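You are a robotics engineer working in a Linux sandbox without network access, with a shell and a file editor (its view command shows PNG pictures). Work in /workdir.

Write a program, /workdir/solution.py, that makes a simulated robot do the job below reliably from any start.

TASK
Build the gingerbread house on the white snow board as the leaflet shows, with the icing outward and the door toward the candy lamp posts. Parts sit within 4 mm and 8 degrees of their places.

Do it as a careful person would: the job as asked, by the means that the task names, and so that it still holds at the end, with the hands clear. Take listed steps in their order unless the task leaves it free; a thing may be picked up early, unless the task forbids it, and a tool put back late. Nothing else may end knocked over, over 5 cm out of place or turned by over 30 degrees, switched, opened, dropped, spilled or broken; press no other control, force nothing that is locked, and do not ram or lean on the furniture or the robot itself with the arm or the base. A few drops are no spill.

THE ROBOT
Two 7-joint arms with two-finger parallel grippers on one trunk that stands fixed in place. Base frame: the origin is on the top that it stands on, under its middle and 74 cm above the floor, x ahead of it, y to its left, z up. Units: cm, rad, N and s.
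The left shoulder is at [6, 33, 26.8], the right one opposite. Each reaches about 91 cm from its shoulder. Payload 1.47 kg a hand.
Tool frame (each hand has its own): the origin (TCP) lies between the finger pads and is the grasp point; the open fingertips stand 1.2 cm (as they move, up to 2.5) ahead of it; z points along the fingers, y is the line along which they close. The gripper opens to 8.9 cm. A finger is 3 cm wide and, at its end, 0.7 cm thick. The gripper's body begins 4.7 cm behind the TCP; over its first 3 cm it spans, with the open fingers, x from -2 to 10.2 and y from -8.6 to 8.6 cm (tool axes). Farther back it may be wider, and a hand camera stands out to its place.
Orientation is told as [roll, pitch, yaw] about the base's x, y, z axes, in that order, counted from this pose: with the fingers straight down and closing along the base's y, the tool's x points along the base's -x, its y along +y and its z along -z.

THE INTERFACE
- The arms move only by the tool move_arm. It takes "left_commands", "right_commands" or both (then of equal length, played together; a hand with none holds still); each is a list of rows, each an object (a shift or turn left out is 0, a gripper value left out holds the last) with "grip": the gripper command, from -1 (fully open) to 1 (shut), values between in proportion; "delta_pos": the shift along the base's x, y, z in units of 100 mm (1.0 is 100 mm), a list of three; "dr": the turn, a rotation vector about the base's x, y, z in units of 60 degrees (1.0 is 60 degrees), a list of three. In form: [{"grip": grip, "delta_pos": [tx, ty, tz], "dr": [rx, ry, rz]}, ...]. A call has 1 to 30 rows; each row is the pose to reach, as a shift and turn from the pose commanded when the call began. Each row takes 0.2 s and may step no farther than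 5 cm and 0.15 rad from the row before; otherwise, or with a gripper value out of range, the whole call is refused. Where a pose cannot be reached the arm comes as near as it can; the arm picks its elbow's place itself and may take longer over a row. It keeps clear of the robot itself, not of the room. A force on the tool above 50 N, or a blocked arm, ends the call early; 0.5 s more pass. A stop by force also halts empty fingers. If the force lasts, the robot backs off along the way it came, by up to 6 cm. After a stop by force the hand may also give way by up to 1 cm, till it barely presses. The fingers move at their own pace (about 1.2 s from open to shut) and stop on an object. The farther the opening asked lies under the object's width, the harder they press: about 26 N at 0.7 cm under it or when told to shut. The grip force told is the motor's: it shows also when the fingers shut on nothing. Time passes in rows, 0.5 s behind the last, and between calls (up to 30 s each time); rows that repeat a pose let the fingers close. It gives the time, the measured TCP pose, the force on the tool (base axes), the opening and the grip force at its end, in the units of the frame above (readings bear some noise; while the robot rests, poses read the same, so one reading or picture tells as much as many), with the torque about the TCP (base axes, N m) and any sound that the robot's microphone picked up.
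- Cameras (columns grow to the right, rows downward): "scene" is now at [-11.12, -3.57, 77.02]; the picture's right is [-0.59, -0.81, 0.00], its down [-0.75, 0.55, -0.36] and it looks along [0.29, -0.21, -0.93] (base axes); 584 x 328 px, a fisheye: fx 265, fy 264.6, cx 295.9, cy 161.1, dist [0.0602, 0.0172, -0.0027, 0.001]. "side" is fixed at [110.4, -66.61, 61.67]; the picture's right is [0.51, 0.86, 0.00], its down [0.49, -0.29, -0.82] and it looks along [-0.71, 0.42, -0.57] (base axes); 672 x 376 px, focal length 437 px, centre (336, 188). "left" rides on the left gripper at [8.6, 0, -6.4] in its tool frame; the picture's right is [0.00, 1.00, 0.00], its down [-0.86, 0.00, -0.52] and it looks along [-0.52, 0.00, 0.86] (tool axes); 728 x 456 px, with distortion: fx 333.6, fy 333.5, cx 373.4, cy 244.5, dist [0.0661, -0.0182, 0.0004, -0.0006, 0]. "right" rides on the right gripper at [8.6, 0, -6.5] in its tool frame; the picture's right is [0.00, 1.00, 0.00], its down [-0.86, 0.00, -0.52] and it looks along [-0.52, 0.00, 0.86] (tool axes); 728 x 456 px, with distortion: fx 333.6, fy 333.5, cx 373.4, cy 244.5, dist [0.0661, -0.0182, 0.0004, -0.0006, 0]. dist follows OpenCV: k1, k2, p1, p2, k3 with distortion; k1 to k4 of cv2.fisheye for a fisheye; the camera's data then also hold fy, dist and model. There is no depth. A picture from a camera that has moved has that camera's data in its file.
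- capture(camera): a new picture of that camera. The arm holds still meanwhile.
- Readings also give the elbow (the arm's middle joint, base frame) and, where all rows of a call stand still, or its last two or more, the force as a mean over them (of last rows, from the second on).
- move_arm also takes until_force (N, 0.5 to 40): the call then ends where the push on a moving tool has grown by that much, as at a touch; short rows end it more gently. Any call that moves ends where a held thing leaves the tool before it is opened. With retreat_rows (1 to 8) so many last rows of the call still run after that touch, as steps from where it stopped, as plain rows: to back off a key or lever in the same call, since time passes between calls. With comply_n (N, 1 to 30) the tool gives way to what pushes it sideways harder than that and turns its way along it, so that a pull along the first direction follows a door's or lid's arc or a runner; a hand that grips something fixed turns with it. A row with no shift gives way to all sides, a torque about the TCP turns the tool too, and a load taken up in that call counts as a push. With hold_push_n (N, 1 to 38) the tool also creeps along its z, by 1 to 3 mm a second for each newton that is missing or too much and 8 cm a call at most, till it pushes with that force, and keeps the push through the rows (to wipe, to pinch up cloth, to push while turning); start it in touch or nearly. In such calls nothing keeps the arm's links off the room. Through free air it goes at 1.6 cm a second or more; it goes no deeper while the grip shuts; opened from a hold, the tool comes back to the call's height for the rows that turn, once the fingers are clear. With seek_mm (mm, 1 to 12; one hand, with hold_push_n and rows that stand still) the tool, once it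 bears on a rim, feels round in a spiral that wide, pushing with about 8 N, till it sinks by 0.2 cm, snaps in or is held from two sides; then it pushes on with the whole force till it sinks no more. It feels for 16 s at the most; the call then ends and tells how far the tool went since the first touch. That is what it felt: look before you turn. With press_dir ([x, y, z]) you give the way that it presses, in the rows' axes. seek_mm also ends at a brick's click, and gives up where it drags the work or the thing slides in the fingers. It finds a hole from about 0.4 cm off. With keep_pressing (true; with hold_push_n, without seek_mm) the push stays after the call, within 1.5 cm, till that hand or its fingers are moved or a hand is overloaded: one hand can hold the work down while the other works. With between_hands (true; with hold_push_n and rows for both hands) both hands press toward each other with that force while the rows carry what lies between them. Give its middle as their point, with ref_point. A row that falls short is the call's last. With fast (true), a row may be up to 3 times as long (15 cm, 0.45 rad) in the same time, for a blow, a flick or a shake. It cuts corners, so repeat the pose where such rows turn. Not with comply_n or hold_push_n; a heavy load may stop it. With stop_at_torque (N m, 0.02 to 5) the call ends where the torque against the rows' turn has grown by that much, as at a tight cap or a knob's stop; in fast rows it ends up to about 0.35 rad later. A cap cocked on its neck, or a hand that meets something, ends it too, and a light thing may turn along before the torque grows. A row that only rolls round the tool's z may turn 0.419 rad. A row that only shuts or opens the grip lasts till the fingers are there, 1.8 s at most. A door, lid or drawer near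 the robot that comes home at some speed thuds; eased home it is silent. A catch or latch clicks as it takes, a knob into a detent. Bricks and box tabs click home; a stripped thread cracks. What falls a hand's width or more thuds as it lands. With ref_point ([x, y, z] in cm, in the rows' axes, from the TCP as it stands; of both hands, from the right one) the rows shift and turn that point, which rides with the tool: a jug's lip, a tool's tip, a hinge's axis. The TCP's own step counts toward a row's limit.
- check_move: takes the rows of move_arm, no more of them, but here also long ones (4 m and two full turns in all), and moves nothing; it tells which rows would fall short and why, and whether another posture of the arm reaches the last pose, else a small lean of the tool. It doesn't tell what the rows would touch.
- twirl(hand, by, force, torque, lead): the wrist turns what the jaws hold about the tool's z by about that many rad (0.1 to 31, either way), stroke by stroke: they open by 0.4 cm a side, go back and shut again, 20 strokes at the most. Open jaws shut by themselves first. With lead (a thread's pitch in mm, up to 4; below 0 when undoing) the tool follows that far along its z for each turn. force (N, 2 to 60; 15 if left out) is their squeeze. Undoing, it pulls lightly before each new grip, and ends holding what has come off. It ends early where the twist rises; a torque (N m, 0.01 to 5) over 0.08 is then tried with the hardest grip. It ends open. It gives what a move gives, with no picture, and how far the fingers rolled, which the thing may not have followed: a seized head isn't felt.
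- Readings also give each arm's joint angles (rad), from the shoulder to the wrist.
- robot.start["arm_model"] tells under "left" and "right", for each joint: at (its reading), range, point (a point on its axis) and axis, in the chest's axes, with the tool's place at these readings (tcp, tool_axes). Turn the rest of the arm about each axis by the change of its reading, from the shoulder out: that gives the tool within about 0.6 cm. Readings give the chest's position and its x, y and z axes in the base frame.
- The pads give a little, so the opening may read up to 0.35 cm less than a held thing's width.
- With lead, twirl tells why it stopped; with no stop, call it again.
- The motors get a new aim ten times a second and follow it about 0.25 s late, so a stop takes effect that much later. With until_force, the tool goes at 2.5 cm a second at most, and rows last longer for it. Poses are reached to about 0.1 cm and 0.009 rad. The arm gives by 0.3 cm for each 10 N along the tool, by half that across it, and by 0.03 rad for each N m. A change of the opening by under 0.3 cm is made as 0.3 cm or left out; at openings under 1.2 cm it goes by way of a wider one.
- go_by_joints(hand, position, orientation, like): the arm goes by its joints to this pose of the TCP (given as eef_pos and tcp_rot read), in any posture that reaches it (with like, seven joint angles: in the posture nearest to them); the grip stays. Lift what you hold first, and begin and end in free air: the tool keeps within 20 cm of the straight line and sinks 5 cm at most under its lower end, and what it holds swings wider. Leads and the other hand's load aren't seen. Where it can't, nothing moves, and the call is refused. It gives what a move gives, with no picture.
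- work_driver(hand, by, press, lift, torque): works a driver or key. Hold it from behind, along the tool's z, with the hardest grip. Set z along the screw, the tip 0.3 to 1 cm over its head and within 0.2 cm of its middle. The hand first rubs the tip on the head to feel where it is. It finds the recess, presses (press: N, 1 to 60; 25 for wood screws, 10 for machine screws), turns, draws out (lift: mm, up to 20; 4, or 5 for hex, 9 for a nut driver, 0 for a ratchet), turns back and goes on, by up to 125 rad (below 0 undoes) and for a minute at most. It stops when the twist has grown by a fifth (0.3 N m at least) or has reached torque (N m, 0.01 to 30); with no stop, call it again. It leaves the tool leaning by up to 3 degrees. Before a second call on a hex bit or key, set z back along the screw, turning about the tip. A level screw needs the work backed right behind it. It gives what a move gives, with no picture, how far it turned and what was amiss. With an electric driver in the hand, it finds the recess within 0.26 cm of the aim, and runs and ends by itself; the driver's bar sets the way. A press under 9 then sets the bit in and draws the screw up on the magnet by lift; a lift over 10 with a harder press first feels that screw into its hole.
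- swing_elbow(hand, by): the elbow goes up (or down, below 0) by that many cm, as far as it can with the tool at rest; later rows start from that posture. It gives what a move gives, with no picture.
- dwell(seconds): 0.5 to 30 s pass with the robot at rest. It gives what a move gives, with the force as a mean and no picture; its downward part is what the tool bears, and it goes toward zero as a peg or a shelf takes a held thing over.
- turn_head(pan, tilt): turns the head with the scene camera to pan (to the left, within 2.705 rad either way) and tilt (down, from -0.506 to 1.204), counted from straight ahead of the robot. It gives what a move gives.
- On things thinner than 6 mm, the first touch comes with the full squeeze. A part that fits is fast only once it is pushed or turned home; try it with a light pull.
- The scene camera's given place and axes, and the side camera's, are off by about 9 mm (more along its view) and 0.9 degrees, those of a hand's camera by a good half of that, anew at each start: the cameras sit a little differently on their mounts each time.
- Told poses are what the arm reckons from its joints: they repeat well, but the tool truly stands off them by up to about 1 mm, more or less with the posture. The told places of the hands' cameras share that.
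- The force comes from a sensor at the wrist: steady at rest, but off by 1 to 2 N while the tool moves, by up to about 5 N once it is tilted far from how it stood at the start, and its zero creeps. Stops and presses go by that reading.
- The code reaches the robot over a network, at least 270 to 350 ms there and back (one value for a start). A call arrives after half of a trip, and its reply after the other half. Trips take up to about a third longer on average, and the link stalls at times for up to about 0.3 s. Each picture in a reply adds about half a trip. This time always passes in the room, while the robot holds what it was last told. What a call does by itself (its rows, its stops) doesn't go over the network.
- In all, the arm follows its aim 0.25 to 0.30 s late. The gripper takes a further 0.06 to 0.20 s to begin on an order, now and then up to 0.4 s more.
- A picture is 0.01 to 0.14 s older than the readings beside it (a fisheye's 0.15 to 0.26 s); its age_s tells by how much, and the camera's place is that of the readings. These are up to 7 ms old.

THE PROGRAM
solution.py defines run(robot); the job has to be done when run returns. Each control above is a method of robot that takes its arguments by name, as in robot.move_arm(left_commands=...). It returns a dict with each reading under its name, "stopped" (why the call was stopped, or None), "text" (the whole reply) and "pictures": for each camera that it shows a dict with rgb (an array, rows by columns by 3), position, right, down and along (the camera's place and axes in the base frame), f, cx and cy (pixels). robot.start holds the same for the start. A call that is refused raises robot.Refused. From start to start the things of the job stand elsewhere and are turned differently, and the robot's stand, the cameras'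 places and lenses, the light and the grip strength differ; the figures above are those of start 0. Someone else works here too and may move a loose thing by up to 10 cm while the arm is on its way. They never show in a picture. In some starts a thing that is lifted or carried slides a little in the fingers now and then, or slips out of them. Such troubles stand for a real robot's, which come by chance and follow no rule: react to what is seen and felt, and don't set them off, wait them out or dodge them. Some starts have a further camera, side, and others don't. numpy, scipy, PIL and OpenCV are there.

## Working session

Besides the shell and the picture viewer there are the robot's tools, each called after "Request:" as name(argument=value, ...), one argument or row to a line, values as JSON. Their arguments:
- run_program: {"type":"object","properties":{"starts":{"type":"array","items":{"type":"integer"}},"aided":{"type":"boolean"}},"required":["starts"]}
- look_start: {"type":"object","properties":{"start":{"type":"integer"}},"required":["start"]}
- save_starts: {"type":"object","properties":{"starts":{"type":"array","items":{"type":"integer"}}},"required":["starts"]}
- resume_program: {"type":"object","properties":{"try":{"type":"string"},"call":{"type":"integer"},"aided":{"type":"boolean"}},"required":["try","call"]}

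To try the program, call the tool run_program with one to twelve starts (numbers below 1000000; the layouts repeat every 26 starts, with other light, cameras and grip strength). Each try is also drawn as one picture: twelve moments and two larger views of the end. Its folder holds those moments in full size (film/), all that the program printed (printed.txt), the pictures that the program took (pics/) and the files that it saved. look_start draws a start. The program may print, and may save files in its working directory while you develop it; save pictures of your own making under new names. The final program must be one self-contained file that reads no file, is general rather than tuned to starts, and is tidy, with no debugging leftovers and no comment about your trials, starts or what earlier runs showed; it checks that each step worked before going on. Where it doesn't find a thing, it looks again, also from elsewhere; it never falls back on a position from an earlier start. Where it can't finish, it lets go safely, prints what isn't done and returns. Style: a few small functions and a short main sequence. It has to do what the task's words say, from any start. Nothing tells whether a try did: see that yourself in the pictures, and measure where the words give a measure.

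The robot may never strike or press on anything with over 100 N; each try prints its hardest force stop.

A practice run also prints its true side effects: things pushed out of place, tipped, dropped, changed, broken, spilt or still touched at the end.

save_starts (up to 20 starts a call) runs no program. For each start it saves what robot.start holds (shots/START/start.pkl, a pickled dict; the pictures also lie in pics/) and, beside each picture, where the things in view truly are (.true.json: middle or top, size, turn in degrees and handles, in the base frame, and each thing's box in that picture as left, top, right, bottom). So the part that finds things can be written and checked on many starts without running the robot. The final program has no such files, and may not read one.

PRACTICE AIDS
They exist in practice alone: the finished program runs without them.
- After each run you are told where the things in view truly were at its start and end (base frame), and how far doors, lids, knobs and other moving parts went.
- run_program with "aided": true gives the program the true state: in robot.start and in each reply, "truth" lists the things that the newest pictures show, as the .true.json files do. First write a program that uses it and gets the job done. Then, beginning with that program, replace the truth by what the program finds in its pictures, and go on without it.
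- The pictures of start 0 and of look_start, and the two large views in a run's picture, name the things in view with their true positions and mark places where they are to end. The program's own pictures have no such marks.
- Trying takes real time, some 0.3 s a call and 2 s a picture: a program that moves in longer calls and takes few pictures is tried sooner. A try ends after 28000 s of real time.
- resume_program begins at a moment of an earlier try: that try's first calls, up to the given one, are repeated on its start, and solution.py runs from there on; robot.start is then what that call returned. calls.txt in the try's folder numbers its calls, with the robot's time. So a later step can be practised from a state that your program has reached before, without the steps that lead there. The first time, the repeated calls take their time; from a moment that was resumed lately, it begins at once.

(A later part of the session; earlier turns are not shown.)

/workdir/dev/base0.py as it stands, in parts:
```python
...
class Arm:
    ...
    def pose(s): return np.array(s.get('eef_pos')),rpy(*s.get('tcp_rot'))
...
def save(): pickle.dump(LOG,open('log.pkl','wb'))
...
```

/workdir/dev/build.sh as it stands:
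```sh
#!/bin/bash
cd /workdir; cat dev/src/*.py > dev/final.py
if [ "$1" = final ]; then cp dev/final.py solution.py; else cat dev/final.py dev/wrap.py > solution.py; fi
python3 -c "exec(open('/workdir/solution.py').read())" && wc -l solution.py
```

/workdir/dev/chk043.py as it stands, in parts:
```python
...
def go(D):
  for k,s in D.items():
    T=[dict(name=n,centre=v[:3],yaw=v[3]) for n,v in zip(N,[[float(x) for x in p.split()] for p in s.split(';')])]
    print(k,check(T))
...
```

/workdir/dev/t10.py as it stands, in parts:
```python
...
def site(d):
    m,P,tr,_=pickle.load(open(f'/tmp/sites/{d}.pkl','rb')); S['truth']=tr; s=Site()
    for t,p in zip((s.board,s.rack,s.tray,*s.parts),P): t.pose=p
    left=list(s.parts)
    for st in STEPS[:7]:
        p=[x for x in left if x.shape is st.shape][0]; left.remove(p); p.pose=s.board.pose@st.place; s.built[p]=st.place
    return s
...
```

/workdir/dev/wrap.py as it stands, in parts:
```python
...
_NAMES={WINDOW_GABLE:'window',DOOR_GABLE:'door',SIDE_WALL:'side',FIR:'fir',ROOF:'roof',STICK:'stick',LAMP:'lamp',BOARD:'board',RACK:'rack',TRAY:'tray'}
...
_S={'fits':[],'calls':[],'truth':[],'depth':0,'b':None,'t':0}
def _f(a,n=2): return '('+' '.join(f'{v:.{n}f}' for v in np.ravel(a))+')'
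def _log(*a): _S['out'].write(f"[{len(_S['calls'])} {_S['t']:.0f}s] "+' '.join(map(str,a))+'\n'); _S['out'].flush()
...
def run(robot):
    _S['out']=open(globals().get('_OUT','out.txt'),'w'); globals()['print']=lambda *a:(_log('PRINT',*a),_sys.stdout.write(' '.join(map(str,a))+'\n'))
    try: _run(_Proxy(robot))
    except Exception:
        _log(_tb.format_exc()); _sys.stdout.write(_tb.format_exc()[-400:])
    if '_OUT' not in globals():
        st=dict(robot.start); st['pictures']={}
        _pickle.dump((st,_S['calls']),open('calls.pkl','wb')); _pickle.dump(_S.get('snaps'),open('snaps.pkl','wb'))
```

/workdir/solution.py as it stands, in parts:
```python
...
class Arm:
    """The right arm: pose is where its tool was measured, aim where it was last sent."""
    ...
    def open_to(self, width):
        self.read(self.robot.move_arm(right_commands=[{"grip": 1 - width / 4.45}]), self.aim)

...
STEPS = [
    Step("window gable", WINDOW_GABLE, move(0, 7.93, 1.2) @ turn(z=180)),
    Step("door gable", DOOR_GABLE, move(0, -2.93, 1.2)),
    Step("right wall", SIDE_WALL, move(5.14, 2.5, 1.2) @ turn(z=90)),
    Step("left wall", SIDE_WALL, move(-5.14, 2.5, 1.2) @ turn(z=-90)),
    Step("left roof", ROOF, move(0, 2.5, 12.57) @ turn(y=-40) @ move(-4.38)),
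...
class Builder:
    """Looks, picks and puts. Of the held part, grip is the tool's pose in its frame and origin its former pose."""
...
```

View /workdir/runs/044_start621/film.png

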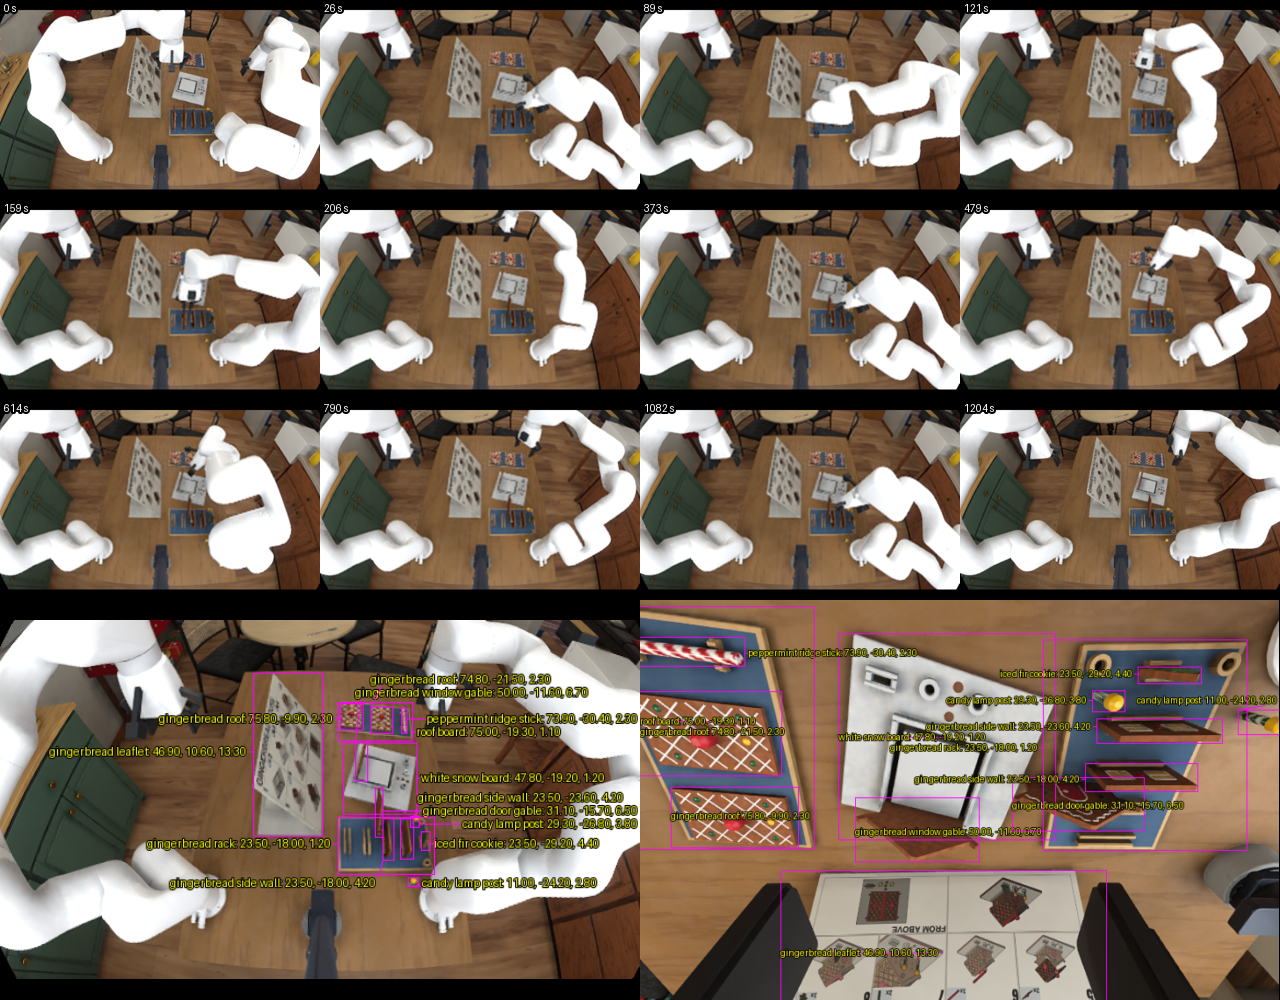

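```bash
cd /workdir/runs/044_start621; sed -n '58,110p' calls.txt | tr '\n' ';' | cut -c1-1500; echo; python3 - <<'E'
import glob
from PIL import Image, ImageDraw
L=[l.split() for l in open('calls.txt')]
caps=[(int(l[0]),l[1]) for l in L if l[3]=='capture']
P=sorted(glob.glob('pics/*_right.png'))[1:]
print(len(caps),len(P))
ims=[(c,p) for c,p in zip(caps,P) if c[0]>62][:9]
W=Image.new('RGB',(3*560,3*351))
for i,(c,p) in enumerate(ims):
    im=Image.open(p).convert('RGB').resize((560,351)); ImageDraw.Draw(im).text((4,4),f'call {c[0]} {c[1]}s {p}',fill=(255,255,0)); W.paste(im,(i%3*560,i//3*351))
W.save('/workdir/dev/m621.png')
E
cat /workdir/dev/t20.py
```

```text
58 154.4 s move_arm;59 154.9 s check_move;60 159.4 s move_arm;61 159.8 s capture;62 163.2 s move_arm;63 163.6 s capture;64 167.8 s move_arm;65 169.8 s move_arm;66 172.1 s move_arm;67 175.2 s move_arm;68 177.4 s move_arm;69 182.2 s move_arm;70 182.6 s capture;71 185.5 s move_arm;72 185.9 s capture;73 189.0 s move_arm;74 189.3 s capture;75 193.5 s move_arm;76 193.8 s capture;77 197.4 s move_arm;78 197.7 s capture;79 201.8 s move_arm;80 202.2 s capture;81 205.7 s move_arm;82 206.1 s capture;83 225.8 s move_arm;84 229.1 s move_arm;85 229.4 s capture;86 232.4 s move_arm;87 232.8 s capture;88 235.8 s move_arm;89 236.1 s capture;90 240.3 s move_arm;91 240.6 s capture;92 244.2 s move_arm;93 244.5 s capture;94 248.7 s move_arm;95 249.0 s capture;96 252.4 s move_arm;97 252.8 s capture;98 288.0 s move_arm;99 292.7 s move_arm;100 293.1 s capture;101 296.2 s move_arm;102 296.5 s capture;103 299.8 s move_arm;104 300.2 s capture;105 304.4 s move_arm;106 304.8 s capture;107 308.4 s move_arm;108 308.8 s capture;109 312.8 s move_arm;110 313.2 s capture;

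163 163
from t12 import *
import rp
G=rp.__dict__
def survey_at(d,n):
    R=load(d); i=[k for k,r in enumerate(R) if r['n']>n][0]; s=site_of(R[i]); V=[view(r) for r in R[i:i+7]]
    S['truth']=[t for r in R[i:i+7] for t in r['truth']]
    s.find_board(V); return s,V
if __name__=='__main__':
  for d,n in ('034_start554',165),('034_start561',163):
    s,V=survey_at(d,n); B=dict(s.built); s.search(V)
    for p,pl in B.items():
        if p.shape in (ROOF,STICK): continue
        for lean in (0,-6,6,-11,11,-16,16):
            p.pose=s.board.pose@pl@turn(x=lean)
            r=fit(p,V,s.known(p),UPRIGHT)
            q=inv(s.board.pose@pl)@p.pose
            print(d,NAMES[p.shape],lean,r,round(r[0]-.55*r[1]),err(p),q[:3,3],rotvec(q))
        p.pose=s.board.pose@pl
```

View /workdir/dev/m621.png

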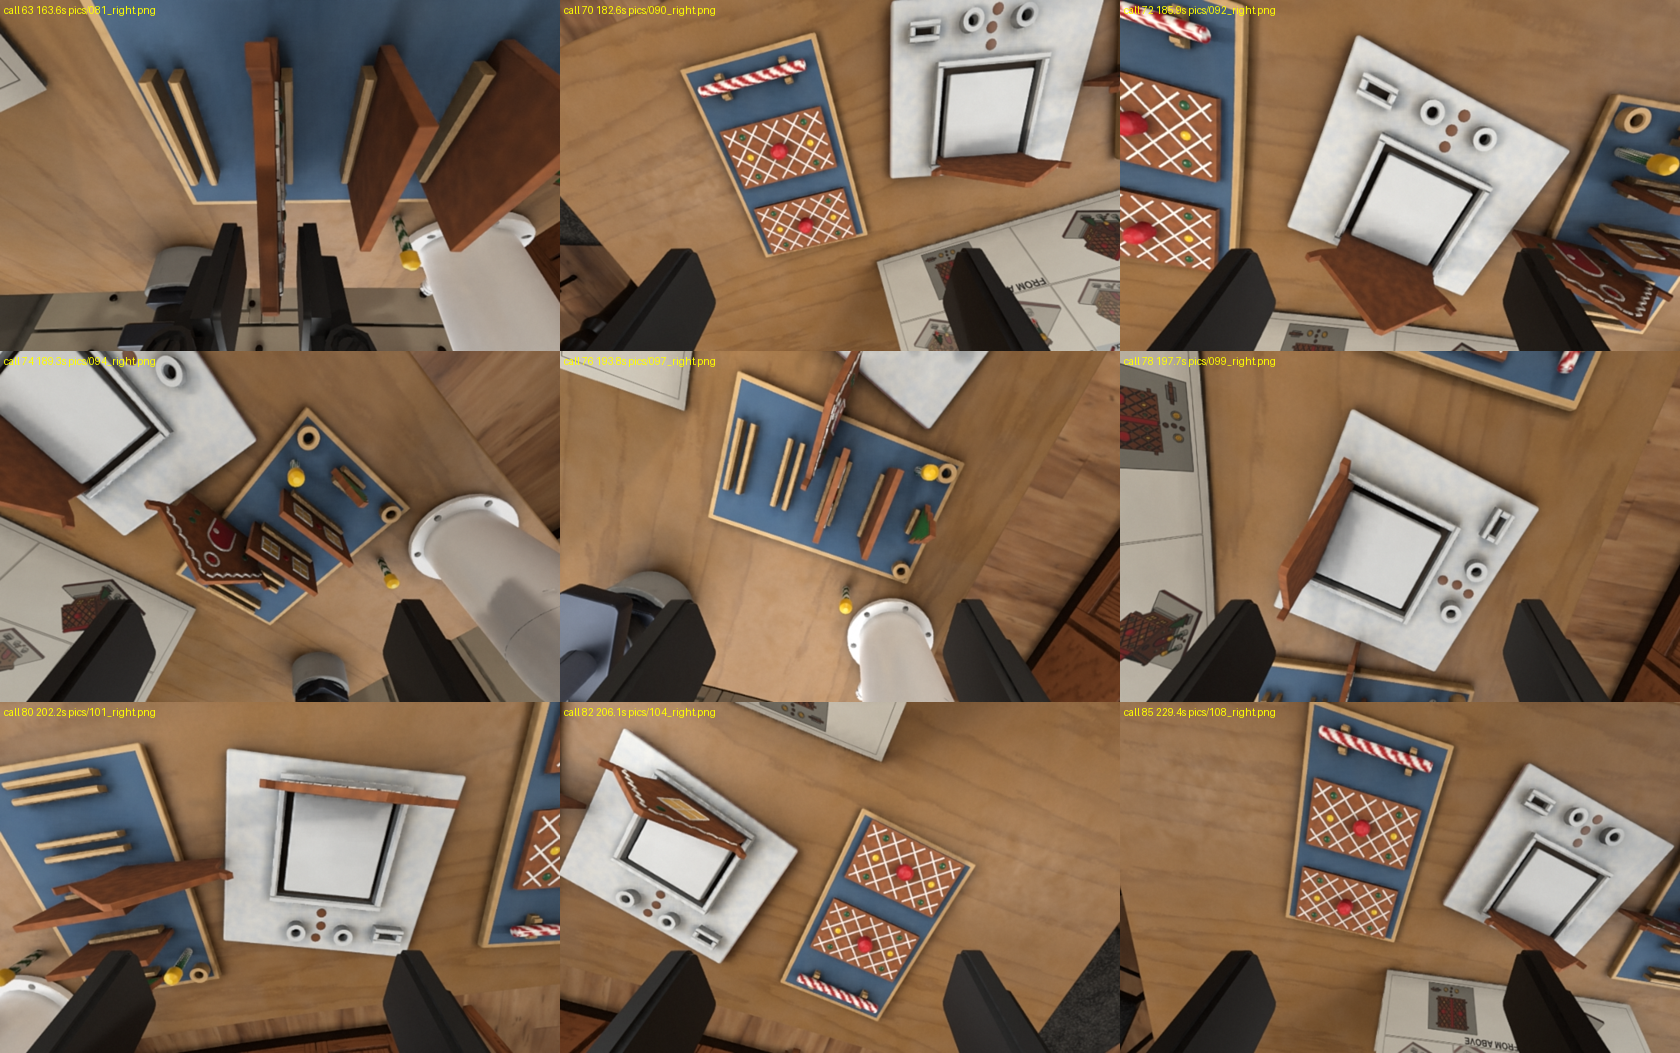

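```bash
cd /workdir/dev; cp ../solution.py final_044.py; cat > chk044.py <<'E'
from chk043 import go
go({
612:"48.6 -19.8 1.2 -8;49.7 -11.9 6.7 172;48.1 -22.7 6.7 -8;54.0 -17.9 4.4 82;43.8 -16.7 4.4 -98;53.0 -17.8 10.7 -8;44.8 -16.7 10.7 172;48.9 -17.3 13.1 172;44.7 -27.1 4.0 23;50.2 -27.9 4.0 114;55.5 -28.0 4.6 -8",
613:"49.3 -17.2 1.2 18;46.8 -9.7 6.7 -162;50.3 -20.1 6.7 18;53.4 -13.3 4.4 109;43.7 -16.4 4.4 -72;52.4 -13.5 10.7 18;44.6 -16.2 10.7 -162;48.5 -14.9 13.1 -162;49.1 -25.5 4.0 177;54.4 -23.7 4.0 -159;59.2 -21.5 4.6 18",
614:"48.1 -17.2 1.2 -6;48.9 -9.4 6.7 174;47.8 -20.2 6.7 -5;53.5 -15.3 4.4 85;43.2 -14.3 4.4 -95;44.3 -14.4 10.7 174;52.5 -15.0 10.7 -6;48.4 -14.8 13.1 174;44.5 -24.7 4.0 76;50.1 -25.3 4.0 130;55.4 -25.2 4.6 -5",
615:"50.6 -22.2 1.2 -1;50.7 -14.2 6.7 179;50.6 -25.2 6.7 -1;55.8 -19.8 4.4 89;45.5 -19.7 4.4 -90;54.8 -19.7 10.7 -1;46.5 -19.6 10.7 179;50.6 -19.7 13.1 179;47.7 -30.0 4.0 121;53.3 -30.0 4.0 77;58.5 -29.5 4.6 0",
616:"47.8 -19.9 1.2 7;46.8 -12.0 6.7 -173;48.2 -22.8 6.7 7;52.6 -16.8 4.4 97;42.4 -18.1 4.4 -83;51.6 -17.0 10.7 7;43.4 -17.9 10.7 -173;47.5 -17.4 13.1 -173;46.0 -28.0 4.0 32;51.5 -27.3 4.0 -19;56.7 -26.1 4.6 7",
617:"47.6 -23.8 1.2 1;47.5 -15.9 6.7 -179;47.7 -26.8 6.7 2;52.7 -21.2 4.4 91;42.4 -21.6 4.4 -89;51.7 -21.2 10.7 1;43.4 -21.4 10.7 -179;47.6 -21.3 13.1 -179;45.0 -31.7 4.0 -16;50.6 -31.6 4.0 52;55.8 -30.8 4.6 1",
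618:"49.3 -20.7 1.2 2;48.9 -12.7 6.7 -177;49.4 -23.7 6.7 2;54.3 -18.1 4.4 92;44.1 -18.5 4.4 -88;53.3 -18.0 10.7 3;45.0 -18.3 10.7 -177;49.2 -18.2 13.1 -177;46.7 -28.6 4.0 137;52.4 -28.4 4.0 15;57.6 -27.6 4.6 3",
619:"48.6 -24.8 1.2 1;48.4 -16.9 6.7 -179;48.7 -27.8 6.7 2;43.4 -22.5 4.4 -88;53.6 -22.1 4.4 92;52.7 -22.2 10.7 -179;44.4 -22.4 10.7 -179;48.5 -22.2 13.1 -179;46.0 -32.7 4.0 111;51.6 -32.6 4.0 -50;56.8 -31.8 4.6 1",
620:"46.9 -17.3 1.2 -2;47.2 -9.3 6.7 178;46.8 -20.2 6.7 -2;52.1 -14.8 4.4 88;41.9 -14.6 4.4 -92;51.1 -14.8 10.7 -2;42.9 -14.6 10.7 178;47.0 -14.6 13.1 178;43.8 -25.0 4.0 102;49.4 -25.2 4.0 -157;54.7 -24.7 4.6 -2",
622:"51.1 -20.4 1.2 -4;51.6 -12.4 6.7 176;50.9 -23.3 6.7 -3;56.4 -18.1 4.4 86;46.0 -17.6 4.4 -94;55.4 -18.2 10.7 -4;47.2 -17.6 10.7 176;51.3 -17.9 13.1 177;47.8 -28.0 4.0 -85;53.4 -28.4 4.0 -121;58.6 -28.1 4.6 -4",
623:"48.4 -21.8 1.2 5;47.7 -13.8 6.7 -175;48.6 -24.7 6.7 5;53.3 -18.8 4.4 95;43.0 -19.7 4.4 -85;52.3 -18.8 10.7 5;44.1 -19.6 10.7 -175;48.2 -19.3 13.1 -175;46.3 -29.8 4.0 103;51.8 -29.4 4.0 -46;57.0 -28.3 4.6 5",
})
E
python3 chk044.py; echo; cat t12.py | head -30; cat rp.py 2>/dev/null | head -20; echo; cat drops.py; echo; cat drops2.py; cat f.sh; cd ../runs; grep -l -E "gable: (stopped.*left the tool|the part has slipped)" */printed.txt
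```

```text
612 0mm/0 1mm/0 1mm/0 1mm/0 1mm/0 1mm/0 1mm/0 1mm/0 1mm/0 0mm/0
613 1mm/0 1mm/0 1mm/1 1mm/0 1mm/0 1mm/0 1mm/0 1mm/0 1mm/0 1mm/0
614 1mm/0 1mm/1 1mm/1 1mm/1 1mm/0 1mm/0 1mm/0 1mm/0 0mm/0 1mm/1
615 1mm/0 1mm/0 0mm/0 1mm/1 1mm/0 0mm/0 0mm/0 1mm/0 1mm/0 0mm/1
616 0mm/0 0mm/0 0mm/0 1mm/0 1mm/0 0mm/0 0mm/0 0mm/0 0mm/0 1mm/0
617 0mm/0 1mm/1 0mm/0 2mm/0 0mm/0 0mm/0 0mm/0 1mm/0 1mm/0 1mm/0
618 1mm/1 1mm/0 1mm/0 1mm/0 1mm/1 1mm/1 0mm/1 0mm/0 1mm/0 1mm/1
619 1mm/0 1mm/1 1mm/1 1mm/1 0mm/0 0mm/0 1mm/0 1mm/0 1mm/0 1mm/0
620 1mm/0 0mm/0 2mm/0 1mm/0 2mm/0 1mm/0 2mm/0 0mm/0 0mm/0 1mm/0
622 1mm/0 0mm/1 2mm/0 2mm/0 0mm/0 1mm/0 0mm/1 1mm/0 0mm/0 0mm/0
623 1mm/0 1mm/0 1mm/0 1mm/0 1mm/0 1mm/0 0mm/0 1mm/0 0mm/0 0mm/0

# replays the recorded inspections
from sn import *
import builtins; print=builtins.print
def site_of(r):
    T=scene(r)[1]; s=Site(); s.mount=r['mount']; free=list(s.parts)
    for t in T:
        m=[x for x in (s.board,s.rack,s.tray) if x.shape is t.shape] or [x for x in free if x.shape is t.shape]
        m[0].pose=t.pose
        if m[0] in free: free.remove(m[0])
    for st in STEPS:
        for p in s.parts:
            if p.shape is st.shape and p.pose is not None and misfit(p,s.board.pose@st.place)<3 and p not in s.built:
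                s.built[p]=min((st.place@turn(z=k) for k in KINDS[p.shape].spins),key=lambda q:norm(rotvec(inv(s.board.pose@q)@p.pose))); break
    return s
if __name__=='__main__':
  E={}
  for d in sorted(os.path.basename(x) for x in glob.glob('/workdir/runs/'+sys.argv[2]+'_start*'))[int(sys.argv[1])::2]:
    R=load(d); I=[i for i in range(len(R)-2) if all('inspect' in R[i+k]['caller'] for k in range(3))]
    for i in I:
        s=site_of(R[i]); V=[view(r) for r in R[i:i+3]]; B=dict(s.built)
        if abs(V[0].told[:3,3]-viewpoint(apply(s.board.pose,(0,0,5)),26,240,0)[:3,3]).max()>15: continue
        ok=s.track(s.board,V) and s.measure_house(V)
        if not ok: print(d,R[i]['n'],'LOST',[NAMES[p.shape] for p in B if p.pose is None]); continue
        for p,pl in B.items():
            c=tru(p,R[i+2]); m=misfit(p,s.board.pose@pl)
            if c is None or m==0: continue
            e=norm(p.middle()-c['centre']); E.setdefault(NAMES[p.shape],[]).append((m,e))
            if m>.7 or e>.33: print(d,R[i]['n'],NAMES[p.shape],f'misfit {m:.2f} err {e:.2f} true {norm(c["centre"]-apply(s.board.pose@pl,p.shape.middle)):.2f}')
  for k,v in E.items(): print(k,len(v),np.percentile(v,(50,95,100),axis=0).T.ravel())
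# replay a recorded try offline: from rp import *; b=replay('010_start1', upto)
import glob,pickle,sys,os
from PIL import Image
_OUT='/tmp/replay.txt'
exec(''.join(open(f).read() for f in sorted(glob.glob('/workdir/dev/src/*.py')))+open('/workdir/dev/wrap.py').read())
from mont import mont
np.set_printoptions(precision=2,suppress=True,linewidth=170)
S=_S; NAMES=_NAMES; err=_err; VIEWS={}; SNAP={}
class End(BaseException): pass
class Fake:
    class Refused(Exception): pass
    def __init__(s,d,upto):
        s.d='/workdir/runs/'+d; s.start,s.calls=pickle.load(open(s.d+'/calls.pkl','rb')); s.n=0; s.upto=upto
        pics=sorted(glob.glob(s.d+'/pics/*_right.png'))[1:]; s.pic=dict(zip([i for i,c in enumerate(s.calls) if c[0]=='capture'],pics))
    def __getattr__(s,name):
        def call(**k):
            if s.n>=min(s.upto,len(s.calls)): raise End()
            n,kk,r=s.calls[s.n]
            if n!=name: sys.stdout.write(f'diverged at {s.n} {n} {name}\n'); raise End()
            s.n+=1


# test only: lets parts fall on the way
_D={'todo':[ROOF,STICK,LAMP],'rng':None}
_follow=Arm.follow
def _dropping(s,poses,**k):
    b=_S['b']; h=b.site.held
    if _D['rng'] is None: _D['rng']=np.random.default_rng(int(abs(b.robot.start['right_eef_pos'][0])*1000)); _D['skip']=_D['rng'].integers(2)
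    if h and h.shape in _D['todo'] and not k and len(poses)>9 and b.kind is not FALLEN:
        if h.shape is ROOF and _D['skip']: _D['skip']=0; return _follow(s,poses,**k)
        _D['todo'].remove(h.shape); n=int(len(poses)*_D['rng'].uniform(.25,1)); _follow(s,poses[:n])
        _log('PRINT TESTDROP',_NAMES[h.shape],_f(s.pose[:3,3],0)); s.open_to(b.kind.thickness+.7); s.open_to(b.kind.squeeze); s.stopped='test drop'; return False
    return _follow(s,poses,**k)
Arm.follow=_dropping


# test only: lets parts fall on the way
_D={'todo':[ROOF],'rng':None}
_follow=Arm.follow
def _dropping(s,poses,**k):
    b=_S['b']; h=b.site.held
    if _D['rng'] is None: _D['rng']=np.random.default_rng(int(abs(b.robot.start['right_eef_pos'][0])*1000)); _D['skip']=_D['rng'].integers(2)
    if h and h.shape in _D['todo'] and not k and len(poses)>9 and b.kind is not FALLEN:
        if h.shape is ROOF and _D['skip']: _D['skip']=0; return _follow(s,poses,**k)
        _D['todo'].remove(h.shape); n=int(len(poses)*_D['rng'].uniform(.62,.92)); _follow(s,poses[:n])
        _log('PRINT TESTDROP',_NAMES[h.shape],_f(s.pose[:3,3],0)); s.open_to(b.kind.thickness+.7); s.open_to(b.kind.squeeze); s.stopped='test drop'; return False
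    return _follow(s,poses,**k)
Arm.follow=_dropping
f () 
{ 
    awk -v a=$2 -v b=$3 '{n=substr($1,2)+0} n>=a && n<=b' $1/out.txt | sed 's/stopped in row//; s/(right hand): the force on the tool changed by as much as was asked//; s/; the *F/F/' | cut -c1-${4:-190}
}
030_start536/printed.txt
033_start547/printed.txt
044_start621/printed.txt
```

```bash
cd /workdir/dev; cat > drops3.py <<'E'


# test only: lets a gable fall on the way
_D={'rng':None,'done':False,'stop':STOP}
_follow=Arm.follow
def _dropping(s,poses,**k):
    b=_S['b']; h=b.site.held
    if _D['rng'] is None: _D['rng']=np.random.default_rng(int(abs(b.robot.start['right_eef_pos'][0])*1000)); _D['todo']=[SHAPES][_D['rng'].integers(len([SHAPES]))]
    if h and h.shape is _D['todo'] and not k and len(poses)>9 and not _D['done']:
        _D['done']=True; n=int(len(poses)*_D['rng'].uniform(.15,.95)); _follow(s,poses[:n])
        _log('PRINT TESTDROP',_NAMES[h.shape],_f(s.pose[:3,3],0)); s.open_to(b.kind.thickness+.7); s.open_to(b.kind.squeeze); s.stopped='test drop'; return False
    return _follow(s,poses,**k)
Arm.follow=_dropping
_work=Builder.work_on
def _working(s,step):
    if _D['done'] and (_D['stop']==1 or _D['stop']==2 and step.shape is not _D['todo'] and STEPS.index(step)>[x.shape for x in STEPS].index(_D['todo'])): raise ValueError('test over')
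    return _work(s,step)
Builder.work_on=_working
E
./build.sh; sed 's/STOP/1/; s/SHAPES/WINDOW_GABLE,DOOR_GABLE,DOOR_GABLE/g' drops3.py >> ../solution.py; sed -i 's/; _sys.stdout.write(_tb.format_exc()\[-400:\])/; _sys.stdout.write(_tb.format_exc()[-300:] if "test over" not in _tb.format_exc()[-30:] else "")/' wrap.py ../solution.py; cat sn.py; grep -n -i "gable" ../runs/030_start536/printed.txt ../runs/033_start547/printed.txt | head -5 | cut -c1-170
```

```text
1246 solution.py
# offline access to snapshots: from sn import *; R=load('011_start0'); v,T,held=scene(R[i])
from rp import *
BY={v:k for k,v in NAMES.items()}
def load(d):
    R=pickle.load(open(f'/workdir/runs/{d}/snaps.pkl','rb'))
    pics=sorted(glob.glob(f'/workdir/runs/{d}/pics/*_right.png'))[-len(R):]
    for r,p in zip(R,pics): r['pic']=p; r['run']=d
    return R
def view(r):
    hand=Thing(gripper(round(r['width'],1),with_camera=False),r['arm'])
    return View(dict(r['meta'],rgb=np.array(Image.open(r['pic']).convert('RGB'))),hand,r['mount'])
def scene(r):
    T=[Thing(BY[n],p) for n,p in r['things']]; S['truth']=r['truth']
    return view(r),T,(None if r['held'] is None else T[r['held']])
def tru(t,r):
    from rp import _KEY
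    n=NAMES[t.shape]; c=[x for x in r['truth'] if _KEY[n] in x['name'] and (n=='tray' or 'roof board' not in x['name'])]
    return min(c,key=lambda x:norm(x['centre']-t.middle())) if c else None
S['out']=open('/tmp/x','w')
../runs/030_start536/printed.txt:1:window gable: stopped in row 8 (right hand): the held thing left the tool; the commanded pose is now the measured one
../runs/033_start547/printed.txt:1:window gable: stopped in row 13 (right hand): the held thing left the tool; the commanded pose is now the measured one
../runs/033_start547/printed.txt:2:window gable: no part for it is within reach
../runs/033_start547/printed.txt:3:window gable: no part for it is within reach
../runs/033_start547/printed.txt:4:window gable: no part for it is within reach
```

Request:
run_program(
  starts=[630,631,632,633,634,635,636,637,638,639],
  aided=true,
)

```text
start 630: the program ran to its end; ended at 284 s after 85 calls; force stops 0; side effects: none; picture: runs/045_start630/film.png
truly, at the start (base frame, cm): white snow board middle [48.9, -25.3, 1.2], turned -2.0 degrees; gingerbread window gable middle [23.5, -6.8, 6.5], turned 0.0 degrees; gingerbread door gable middle [23.5, -12.4, 6.5], turned 0.0 degrees; gingerbread side wall middle [23.5, -18.0, 4.2], turned 0.0 degrees; gingerbread side wall middle [23.5, -23.6, 4.2], turned 0.0 degrees; gingerbread roof middle [72.5, -8.6, 2.3], turned 90.0 degrees; gingerbread roof middle [72.5, -20.2, 2.3], turned 90.0 degrees; peppermint ridge stick middle [72.5, -29.2, 2.3], turned 90.0 degrees; candy lamp post middle [15.4, -17.1, 3.8], turned -86.0 degrees; candy lamp post middle [34.0, -24.0, 2.8], turned -142.0 degrees; iced fir cookie middle [23.5, -29.2, 4.4], turned 0.0 degrees; gingerbread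 leaflet middle [51.9, 11.0, 13.3], turned -2.0 degrees; gingerbread rack middle [23.5, -18.0, 1.2], turned 0.0 degrees; roof board middle [72.5, -18.0, 1.1], turned 0.0 degrees
truly, at the end (base frame, cm): white snow board middle [48.9, -25.3, 1.2], turned -2.0 degrees; gingerbread window gable middle [35.6, -7.9, 1.3], turned -117.0 degrees; gingerbread door gable middle [23.5, -12.4, 6.5], turned 0.0 degrees; gingerbread side wall middle [23.5, -18.0, 4.2], turned 0.0 degrees; gingerbread side wall middle [23.5, -23.6, 4.2], turned 0.0 degrees; gingerbread roof middle [72.5, -8.6, 2.3], turned 90.0 degrees; gingerbread roof middle [72.5, -20.2, 2.3], turned 90.0 degrees; peppermint ridge stick middle [72.5, -29.2, 2.3], turned 90.0 degrees; candy lamp post middle [15.4, -17.1, 3.8], turned -86.0 degrees; candy lamp post middle [34.0, -24.0, 2.8], turned -142.0 degrees; iced fir cookie middle [23.5, -29.2, 4.4], turned 0.0 degrees; gingerbread rack middle [23.5, -18.0, 1.2], turned 0.0 degrees; roof board middle [72.5, -18.0, 1.1], turned 0.0 degrees; gingerbread leaflet middle [51.9, 11.0, 13.3], turned -2.0 degrees
window gable: test drop

start 631: the program ran to its end; ended at 358 s after 117 calls; force stops 0; side effects: none; picture: runs/045_start631/film.png
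truly, at the start (base frame, cm): white snow board middle [50.4, -18.7, 1.2], turned -3.0 degrees; gingerbread window gable middle [23.5, -6.8, 6.5], turned 0.0 degrees; gingerbread door gable middle [23.5, -12.4, 6.5], turned 0.0 degrees; gingerbread side wall middle [23.5, -18.0, 4.2], turned 0.0 degrees; gingerbread side wall middle [23.5, -23.6, 4.2], turned 0.0 degrees; gingerbread roof middle [72.5, -8.6, 2.3], turned 90.0 degrees; gingerbread roof middle [72.5, -20.2, 2.3], turned 90.0 degrees; peppermint ridge stick middle [72.5, -29.2, 2.3], turned 90.0 degrees; candy lamp post middle [20.5, -26.3, 3.8], turned -19.0 degrees; candy lamp post middle [32.7, -24.8, 2.8], turned -23.0 degrees; iced fir cookie middle [23.5, -29.2, 4.4], turned 0.0 degrees; gingerbread leaflet middle [38.7, 11.5, 13.3], turned 9.0 degrees; gingerbread rack middle [23.5, -18.0, 1.2], turned 0.0 degrees; roof board middle [72.5, -18.0, 1.1], turned 0.0 degrees
truly, at the end (base frame, cm): white snow board middle [50.4, -18.7, 1.2], turned -3.0 degrees; gingerbread window gable middle [50.8, -10.8, 6.7], turned 177.0 degrees; gingerbread door gable middle [26.0, -17.1, 5.9], turned 1.0 degrees; gingerbread side wall middle [23.5, -18.3, 4.2], turned 0.0 degrees; gingerbread side wall middle [23.5, -23.6, 4.2], turned 0.0 degrees; gingerbread roof middle [72.5, -8.6, 2.3], turned 90.0 degrees; gingerbread roof middle [72.5, -20.2, 2.3], turned 90.0 degrees; peppermint ridge stick middle [72.5, -29.2, 2.3], turned 90.0 degrees; candy lamp post middle [20.5, -26.3, 3.8], turned -19.0 degrees; candy lamp post middle [32.7, -24.8, 2.8], turned -23.0 degrees; iced fir cookie middle [23.5, -29.2, 4.4], turned 0.0 degrees; gingerbread rack middle [23.5, -18.0, 1.2], turned 0.0 degrees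; gingerbread leaflet middle [38.7, 11.5, 13.3], turned 9.0 degrees; roof board middle [72.5, -18.0, 1.1], turned 0.0 degrees
door gable: test drop

start 632: the program ran to its end; ended at 358 s after 117 calls; force stops 0; side effects: none; picture: runs/045_start632/film.png
truly, at the start (base frame, cm): white snow board middle [47.9, -19.1, 1.2], turned -13.0 degrees; gingerbread window gable middle [23.5, -6.8, 6.5], turned 0.0 degrees; gingerbread door gable middle [23.5, -12.4, 6.5], turned 0.0 degrees; gingerbread side wall middle [23.5, -18.0, 4.2], turned 0.0 degrees; gingerbread side wall middle [23.5, -23.6, 4.2], turned 0.0 degrees; gingerbread roof middle [75.0, -10.0, 2.3], turned 91.0 degrees; gingerbread roof middle [75.2, -21.6, 2.3], turned 91.0 degrees; peppermint ridge stick middle [75.4, -30.5, 2.3], turned 91.0 degrees; candy lamp post middle [17.6, -31.3, 3.8], turned -10.0 degrees; candy lamp post middle [29.5, -26.3, 3.8], turned -106.0 degrees; iced fir cookie middle [23.5, -29.2, 4.4], turned 0.0 degrees; gingerbread leaflet middle [47.6, 12.2, 13.3], turned 1.0 degrees; gingerbread rack middle [23.5, -18.0, 1.2], turned 0.0 degrees; roof board middle [75.2, -19.4, 1.1], turned 1.0 degrees
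truly, at the end (base frame, cm): white snow board middle [48.0, -19.1, 1.2], turned -13.0 degrees; gingerbread window gable middle [49.8, -11.3, 6.7], turned 166.0 degrees; gingerbread door gable middle [25.9, -17.2, 5.9], turned 0.0 degrees; gingerbread side wall middle [23.5, -18.3, 4.2], turned 0.0 degrees; gingerbread side wall middle [23.5, -23.6, 4.2], turned 0.0 degrees; gingerbread roof middle [75.0, -10.0, 2.3], turned 91.0 degrees; gingerbread roof middle [75.2, -21.6, 2.3], turned 91.0 degrees; peppermint ridge stick middle [75.4, -30.5, 2.3], turned 91.0 degrees; candy lamp post middle [17.6, -31.3, 3.8], turned -10.0 degrees; candy lamp post middle [29.5, -26.3, 3.8], turned -106.0 degrees; iced fir cookie middle [23.5, -29.2, 4.4], turned 0.0 degrees; gingerbread rack middle [23.5, -18.0, 1.2], turned 0.0 degrees; gingerbread leaflet middle [47.6, 12.2, 13.3], turned 1.0 degrees; roof board middle [75.2, -19.4, 1.1], turned 1.0 degrees
door gable: test drop

start 633: the program ran to its end; ended at 225 s after 87 calls; force stops 0; side effects: none; picture: runs/045_start633/film.png
truly, at the start (base frame, cm): white snow board middle [48.3, -18.9, 1.2], turned 3.0 degrees; gingerbread window gable middle [23.5, -6.8, 6.5], turned 0.0 degrees; gingerbread door gable middle [23.5, -12.4, 6.5], turned 0.0 degrees; gingerbread side wall middle [23.5, -18.0, 4.2], turned 0.0 degrees; gingerbread side wall middle [23.5, -23.6, 4.2], turned 0.0 degrees; gingerbread roof middle [72.5, -8.6, 2.3], turned 90.0 degrees; gingerbread roof middle [72.5, -20.2, 2.3], turned 90.0 degrees; peppermint ridge stick middle [72.5, -29.2, 2.3], turned 90.0 degrees; candy lamp post middle [11.5, -21.8, 2.8], turned 123.0 degrees; candy lamp post middle [30.1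, -29.8, 3.8], turned 0.0 degrees; iced fir cookie middle [23.5, -29.2, 4.4], turned 0.0 degrees; gingerbread leaflet middle [45.2, 11.2, 13.3], turned 8.0 degrees; gingerbread rack middle [23.5, -18.0, 1.2], turned 0.0 degrees; roof board middle [72.5, -18.0, 1.1], turned 0.0 degrees
truly, at the end (base frame, cm): white snow board middle [48.3, -18.9, 1.2], turned 3.0 degrees; gingerbread window gable middle [47.9, -11.0, 6.7], turned -177.0 degrees; gingerbread door gable middle [23.4, -12.4, 6.5], turned 1.0 degrees; gingerbread side wall middle [23.5, -18.0, 4.2], turned 0.0 degrees; gingerbread side wall middle [23.5, -23.6, 4.2], turned 0.0 degrees; gingerbread roof middle [72.5, -8.6, 2.3], turned 90.0 degrees; gingerbread roof middle [72.5, -20.2, 2.3], turned 90.0 degrees; peppermint ridge stick middle [72.5, -29.2, 2.3], turned 90.0 degrees; candy lamp post middle [11.5, -21.8, 2.8], turned 123.0 degrees; candy lamp post middle [30.1, -29.8, 3.8], turned 0.0 degrees; iced fir cookie middle [23.5, -29.2, 4.4], turned 0.0 degrees; gingerbread rack middle [23.5, -18.0, 1.2], turned 0.0 degrees; gingerbread leaflet middle [45.2, 11.2, 13.3], turned 8.0 degrees; roof board middle [72.5, -18.0, 1.1], turned 0.0 degrees
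door gable: test drop

start 634: the program ran to its end; ended at 289 s after 84 calls; force stops 0; side effects: none; picture: runs/045_start634/film.png
truly, at the start (base frame, cm): white snow board middle [49.9, -20.2, 1.2], turned -9.0 degrees; gingerbread window gable middle [23.5, -6.8, 6.5], turned 0.0 degrees; gingerbread door gable middle [23.5, -12.4, 6.5], turned 0.0 degrees; gingerbread side wall middle [23.5, -18.0, 4.2], turned 0.0 degrees; gingerbread side wall middle [23.5, -23.6, 4.2], turned 0.0 degrees; gingerbread roof middle [76.1, -10.1, 2.3], turned 85.0 degrees; gingerbread roof middle [75.2, -21.6, 2.3], turned 85.0 degrees; peppermint ridge stick middle [74.4, -30.6, 2.3], turned 85.0 degrees; candy lamp post middle [17.7, -15.2, 3.8], turned -60.0 degrees; candy lamp post middle [34.7, -26.8, 1.2], turned 83.0 degrees; iced fir cookie middle [23.5, -29.2, 4.4], turned 0.0 degrees; gingerbread leaflet middle [42.0, 10.0, 13.3], turned 6.0 degrees; gingerbread rack middle [23.5, -18.0, 1.2], turned 0.0 degrees; roof board middle [75.3, -19.4, 1.1], turned -5.0 degrees
truly, at the end (base frame, cm): white snow board middle [49.9, -20.2, 1.2], turned -9.0 degrees; gingerbread window gable middle [34.8, -4.0, 2.0], turned -32.0 degrees; gingerbread door gable middle [23.5, -12.4, 6.5], turned 0.0 degrees; gingerbread side wall middle [23.5, -18.0, 4.2], turned 0.0 degrees; gingerbread side wall middle [23.5, -23.6, 4.2], turned 0.0 degrees; gingerbread roof middle [76.1, -10.1, 2.3], turned 85.0 degrees; gingerbread roof middle [75.2, -21.6, 2.3], turned 85.0 degrees; peppermint ridge stick middle [74.4, -30.6, 2.3], turned 85.0 degrees; candy lamp post middle [17.7, -15.2, 3.8], turned -60.0 degrees; candy lamp post middle [34.7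, -26.8, 1.2], turned 83.0 degrees; iced fir cookie middle [23.5, -29.2, 4.4], turned 0.0 degrees; gingerbread rack middle [23.5, -18.0, 1.2], turned 0.0 degrees; gingerbread leaflet middle [42.0, 10.0, 13.3], turned 6.0 degrees; roof board middle [75.3, -19.4, 1.1], turned -5.0 degrees
window gable: test drop

start 635: the program ran to its end; ended at 225 s after 87 calls; force stops 0; side effects: none; picture: runs/045_start635/film.png
truly, at the start (base frame, cm): white snow board middle [52.0, -18.9, 1.2], turned 1.0 degrees; gingerbread window gable middle [23.5, -6.8, 6.5], turned 0.0 degrees; gingerbread door gable middle [23.5, -12.4, 6.5], turned 0.0 degrees; gingerbread side wall middle [23.5, -18.0, 4.2], turned 0.0 degrees; gingerbread side wall middle [23.5, -23.6, 4.2], turned 0.0 degrees; gingerbread roof middle [75.8, -8.4, 2.3], turned 95.0 degrees; gingerbread roof middle [76.8, -19.9, 2.3], turned 95.0 degrees; peppermint ridge stick middle [77.5, -28.9, 2.3], turned 95.0 degrees; candy lamp post middle [8.4, -23.0, 2.8], turned -124.0 degrees; candy lamp post middle [30.1, -29.8, 3.8], turned 0.0 degrees; iced fir cookie middle [23.5, -29.2, 4.4], turned 0.0 degrees; gingerbread leaflet middle [46.2, 10.4, 13.3], turned -3.0 degrees; gingerbread rack middle [23.5, -18.0, 1.2], turned 0.0 degrees; roof board middle [76.6, -17.7, 1.1], turned 5.0 degrees
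truly, at the end (base frame, cm): white snow board middle [52.0, -18.9, 1.2], turned 1.0 degrees; gingerbread window gable middle [52.0, -11.0, 6.7], turned -179.0 degrees; gingerbread door gable middle [23.7, -12.4, 6.5], turned 0.0 degrees; gingerbread side wall middle [23.5, -18.0, 4.2], turned 0.0 degrees; gingerbread side wall middle [23.5, -23.6, 4.2], turned 0.0 degrees; gingerbread roof middle [75.8, -8.4, 2.3], turned 95.0 degrees; gingerbread roof middle [76.8, -19.9, 2.3], turned 95.0 degrees; peppermint ridge stick middle [77.5, -28.9, 2.3], turned 95.0 degrees; candy lamp post middle [8.4, -23.0, 2.8], turned -124.0 degrees; candy lamp post middle [30.1, -29.8, 3.8], turned 0.0 degrees; iced fir cookie middle [23.5, -29.2, 4.4], turned 0.0 degrees; gingerbread rack middle [23.5, -18.0, 1.2], turned 0.0 degrees; gingerbread leaflet middle [46.2, 10.4, 13.3], turned -3.0 degrees
door gable: test drop

start 636: the program ran to its end; ended at 280 s after 84 calls; force stops 0; side effects: none; picture: runs/045_start636/film.png
truly, at the start (base frame, cm): white snow board middle [50.2, -21.2, 1.2], turned 0.0 degrees; gingerbread window gable middle [23.5, -6.8, 6.5], turned 0.0 degrees; gingerbread door gable middle [23.5, -12.4, 6.5], turned 0.0 degrees; gingerbread side wall middle [23.5, -18.0, 4.2], turned 0.0 degrees; gingerbread side wall middle [23.5, -23.6, 4.2], turned 0.0 degrees; gingerbread roof middle [72.5, -8.6, 2.3], turned 90.0 degrees; gingerbread roof middle [72.5, -20.2, 2.3], turned 90.0 degrees; peppermint ridge stick middle [72.5, -29.2, 2.3], turned 90.0 degrees; candy lamp post middle [14.0, -24.7, 2.8], turned 30.0 degrees; candy lamp post middle [33.2, -24.2, 2.8], turned 159.0 degrees; iced fir cookie middle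 [23.5, -29.2, 4.4], turned 0.0 degrees; gingerbread leaflet middle [38.9, 11.5, 13.3], turned -12.0 degrees; gingerbread rack middle [23.5, -18.0, 1.2], turned 0.0 degrees; roof board middle [72.5, -18.0, 1.1], turned 0.0 degrees
truly, at the end (base frame, cm): white snow board middle [50.2, -21.2, 1.2], turned 0.0 degrees; gingerbread window gable middle [35.6, -3.2, 0.9], turned -51.0 degrees; gingerbread door gable middle [23.5, -12.4, 6.5], turned 0.0 degrees; gingerbread side wall middle [23.5, -18.0, 4.2], turned 0.0 degrees; gingerbread side wall middle [23.5, -23.6, 4.2], turned 0.0 degrees; gingerbread roof middle [72.5, -8.6, 2.3], turned 90.0 degrees; gingerbread roof middle [72.5, -20.2, 2.3], turned 90.0 degrees; peppermint ridge stick middle [72.5, -29.2, 2.3], turned 90.0 degrees; candy lamp post middle [14.0, -24.7, 2.8], turned 30.0 degrees; candy lamp post middle [33.2, -24.2, 2.8], turned 159.0 degrees; iced fir cookie middle [23.5, -29.2, 4.4], turned 0.0 degrees; gingerbread rack middle [23.5, -18.0, 1.2], turned 0.0 degrees; gingerbread leaflet middle [38.9, 11.5, 13.3], turned -12.0 degrees; roof board middle [72.5, -18.0, 1.1], turned 0.0 degrees
window gable: test drop

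start 637: the program ran to its end; ended at 290 s after 85 calls; force stops 0; side effects: none; picture: runs/045_start637/film.png
truly, at the start (base frame, cm): white snow board middle [47.8, -17.4, 1.2], turned -2.0 degrees; gingerbread window gable middle [23.5, -6.8, 6.5], turned 0.0 degrees; gingerbread door gable middle [23.5, -12.4, 6.5], turned 0.0 degrees; gingerbread side wall middle [23.5, -18.0, 4.2], turned 0.0 degrees; gingerbread side wall middle [23.5, -23.6, 4.2], turned 0.0 degrees; gingerbread roof middle [77.5, -1.2, 1.9], turned 94.0 degrees; gingerbread roof middle [72.5, -20.2, 2.3], turned 90.0 degrees; peppermint ridge stick middle [72.5, -29.2, 2.3], turned 90.0 degrees; candy lamp post middle [15.7, -21.5, 3.8], turned -105.0 degrees; candy lamp post middle [34.7, -18.2, 1.4], turned 119.0 degrees; iced fir cookie middle [23.5, -29.2, 4.4], turned 0.0 degrees; gingerbread leaflet middle [46.5, 10.3, 13.3], turned 1.0 degrees; gingerbread rack middle [23.5, -18.0, 1.2], turned 0.0 degrees
truly, at the end (base frame, cm): white snow board middle [47.8, -17.4, 1.2], turned -2.0 degrees; gingerbread window gable middle [27.5, -10.1, 6.3], turned -6.0 degrees; gingerbread door gable middle [23.5, -13.0, 6.5], turned 0.0 degrees; gingerbread side wall middle [23.5, -18.0, 4.2], turned 0.0 degrees; gingerbread side wall middle [23.5, -23.6, 4.2], turned 0.0 degrees; gingerbread roof middle [77.5, -1.2, 1.9], turned 94.0 degrees; gingerbread roof middle [72.5, -20.2, 2.3], turned 90.0 degrees; peppermint ridge stick middle [72.5, -29.2, 2.3], turned 90.0 degrees; candy lamp post middle [15.7, -21.5, 3.8], turned -105.0 degrees; candy lamp post middle [34.7, -18.2, 1.4], turned 119.0 degrees; iced fir cookie middle [23.5, -29.2, 4.4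], turned 0.0 degrees; gingerbread rack middle [23.5, -18.0, 1.2], turned 0.0 degrees; gingerbread leaflet middle [46.5, 10.3, 13.3], turned 1.0 degrees; roof board middle [72.5, -18.0, 1.1], turned 0.0 degrees
window gable: test drop

start 638: the program ran to its end; ended at 285 s after 84 calls; force stops 0; side effects: none; picture: runs/045_start638/film.png
truly, at the start (base frame, cm): white snow board middle [48.6, -19.8, 1.2], turned -8.0 degrees; gingerbread window gable middle [24.4, -7.1, 6.5], turned -1.0 degrees; gingerbread door gable middle [24.3, -12.7, 6.5], turned -1.0 degrees; gingerbread side wall middle [24.2, -18.3, 4.2], turned -1.0 degrees; gingerbread side wall middle [24.1, -23.9, 4.2], turned -1.0 degrees; gingerbread roof middle [72.5, -8.6, 2.3], turned 90.0 degrees; gingerbread roof middle [72.5, -20.2, 2.3], turned 90.0 degrees; peppermint ridge stick middle [72.5, -29.2, 2.3], turned 90.0 degrees; candy lamp post middle [15.8, -18.1, 3.8], turned 155.0 degrees; candy lamp post middle [31.9, -26.1, 3.8], turned -175.0 degrees; iced fir cookie middle [24.0, -29.5, 4.4], turned -1.0 degrees; gingerbread leaflet middle [47.5, 12.2, 13.3], turned 10.0 degrees; gingerbread rack middle [24.2, -18.3, 1.2], turned -1.0 degrees
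truly, at the end (base frame, cm): white snow board middle [48.6, -19.8, 1.2], turned -8.0 degrees; gingerbread window gable middle [37.1, -6.3, 5.5], turned -94.0 degrees; gingerbread door gable middle [24.3, -12.7, 6.5], turned -1.0 degrees; gingerbread side wall middle [24.2, -18.3, 4.2], turned -1.0 degrees; gingerbread side wall middle [24.1, -23.9, 4.2], turned -1.0 degrees; gingerbread roof middle [72.5, -8.6, 2.3], turned 90.0 degrees; gingerbread roof middle [72.5, -20.2, 2.3], turned 90.0 degrees; peppermint ridge stick middle [72.5, -29.2, 2.3], turned 90.0 degrees; candy lamp post middle [15.8, -18.1, 3.8], turned 155.0 degrees; candy lamp post middle [31.9, -26.1, 3.8], turned -175.0 degrees; iced fir cookie middle [24.0, -29.5, 4.4], turned -1.0 degrees; gingerbread rack middle [24.2, -18.3, 1.2], turned -1.0 degrees; roof board middle [72.5, -18.0, 1.1], turned 0.0 degrees; gingerbread leaflet middle [47.5, 12.2, 13.3], turned 10.0 degrees
window gable: test drop

start 639: the program ran to its end; ended at 349 s after 118 calls; force stops 0; side effects: none; picture: runs/045_start639/film.png
truly, at the start (base frame, cm): white snow board middle [49.3, -17.2, 1.2], turned 18.0 degrees; gingerbread window gable middle [23.5, -6.8, 6.5], turned 0.0 degrees; gingerbread door gable middle [23.5, -12.4, 6.5], turned 0.0 degrees; gingerbread side wall middle [23.5, -18.0, 4.2], turned 0.0 degrees; gingerbread side wall middle [23.5, -23.6, 4.2], turned 0.0 degrees; gingerbread roof middle [76.0, -10.3, 2.3], turned 85.0 degrees; gingerbread roof middle [75.0, -21.9, 2.3], turned 85.0 degrees; peppermint ridge stick middle [74.3, -30.8, 2.3], turned 85.0 degrees; candy lamp post middle [12.2, -23.9, 0.7], turned -88.0 degrees; candy lamp post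 middle [34.8, -23.0, 0.7], turned -97.0 degrees; iced fir cookie middle [23.5, -29.2, 4.4], turned 0.0 degrees; gingerbread leaflet middle [42.7, 11.2, 13.3], turned 6.0 degrees; gingerbread rack middle [23.5, -18.0, 1.2], turned 0.0 degrees
truly, at the end (base frame, cm): white snow board middle [49.4, -17.2, 1.2], turned 18.0 degrees; gingerbread window gable middle [46.9, -9.8, 6.7], turned -162.0 degrees; gingerbread door gable middle [44.7, -17.9, 7.9], turned 15.0 degrees; gingerbread side wall middle [23.5, -18.0, 4.2], turned 0.0 degrees; gingerbread side wall middle [23.5, -23.6, 4.2], turned 0.0 degrees; gingerbread roof middle [76.0, -10.3, 2.3], turned 85.0 degrees; gingerbread roof middle [75.0, -21.9, 2.3], turned 85.0 degrees; peppermint ridge stick middle [74.3, -30.8, 2.3], turned 85.0 degrees; candy lamp post middle [12.2, -23.9, 0.7], turned -88.0 degrees; candy lamp post middle [34.8, -23.0, 0.7], turned -97.0 degrees; iced fir cookie middle [23.5, -29.2, 4.4], turned 0.0 degrees; gingerbread rack middle [23.5, -18.0, 1.2], turned 0.0 degrees; gingerbread leaflet middle [42.7, 11.2, 13.3], turned 6.0 degrees; roof board middle [75.2, -19.7, 1.1], turned -5.0 degrees
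door gable: test drop
```

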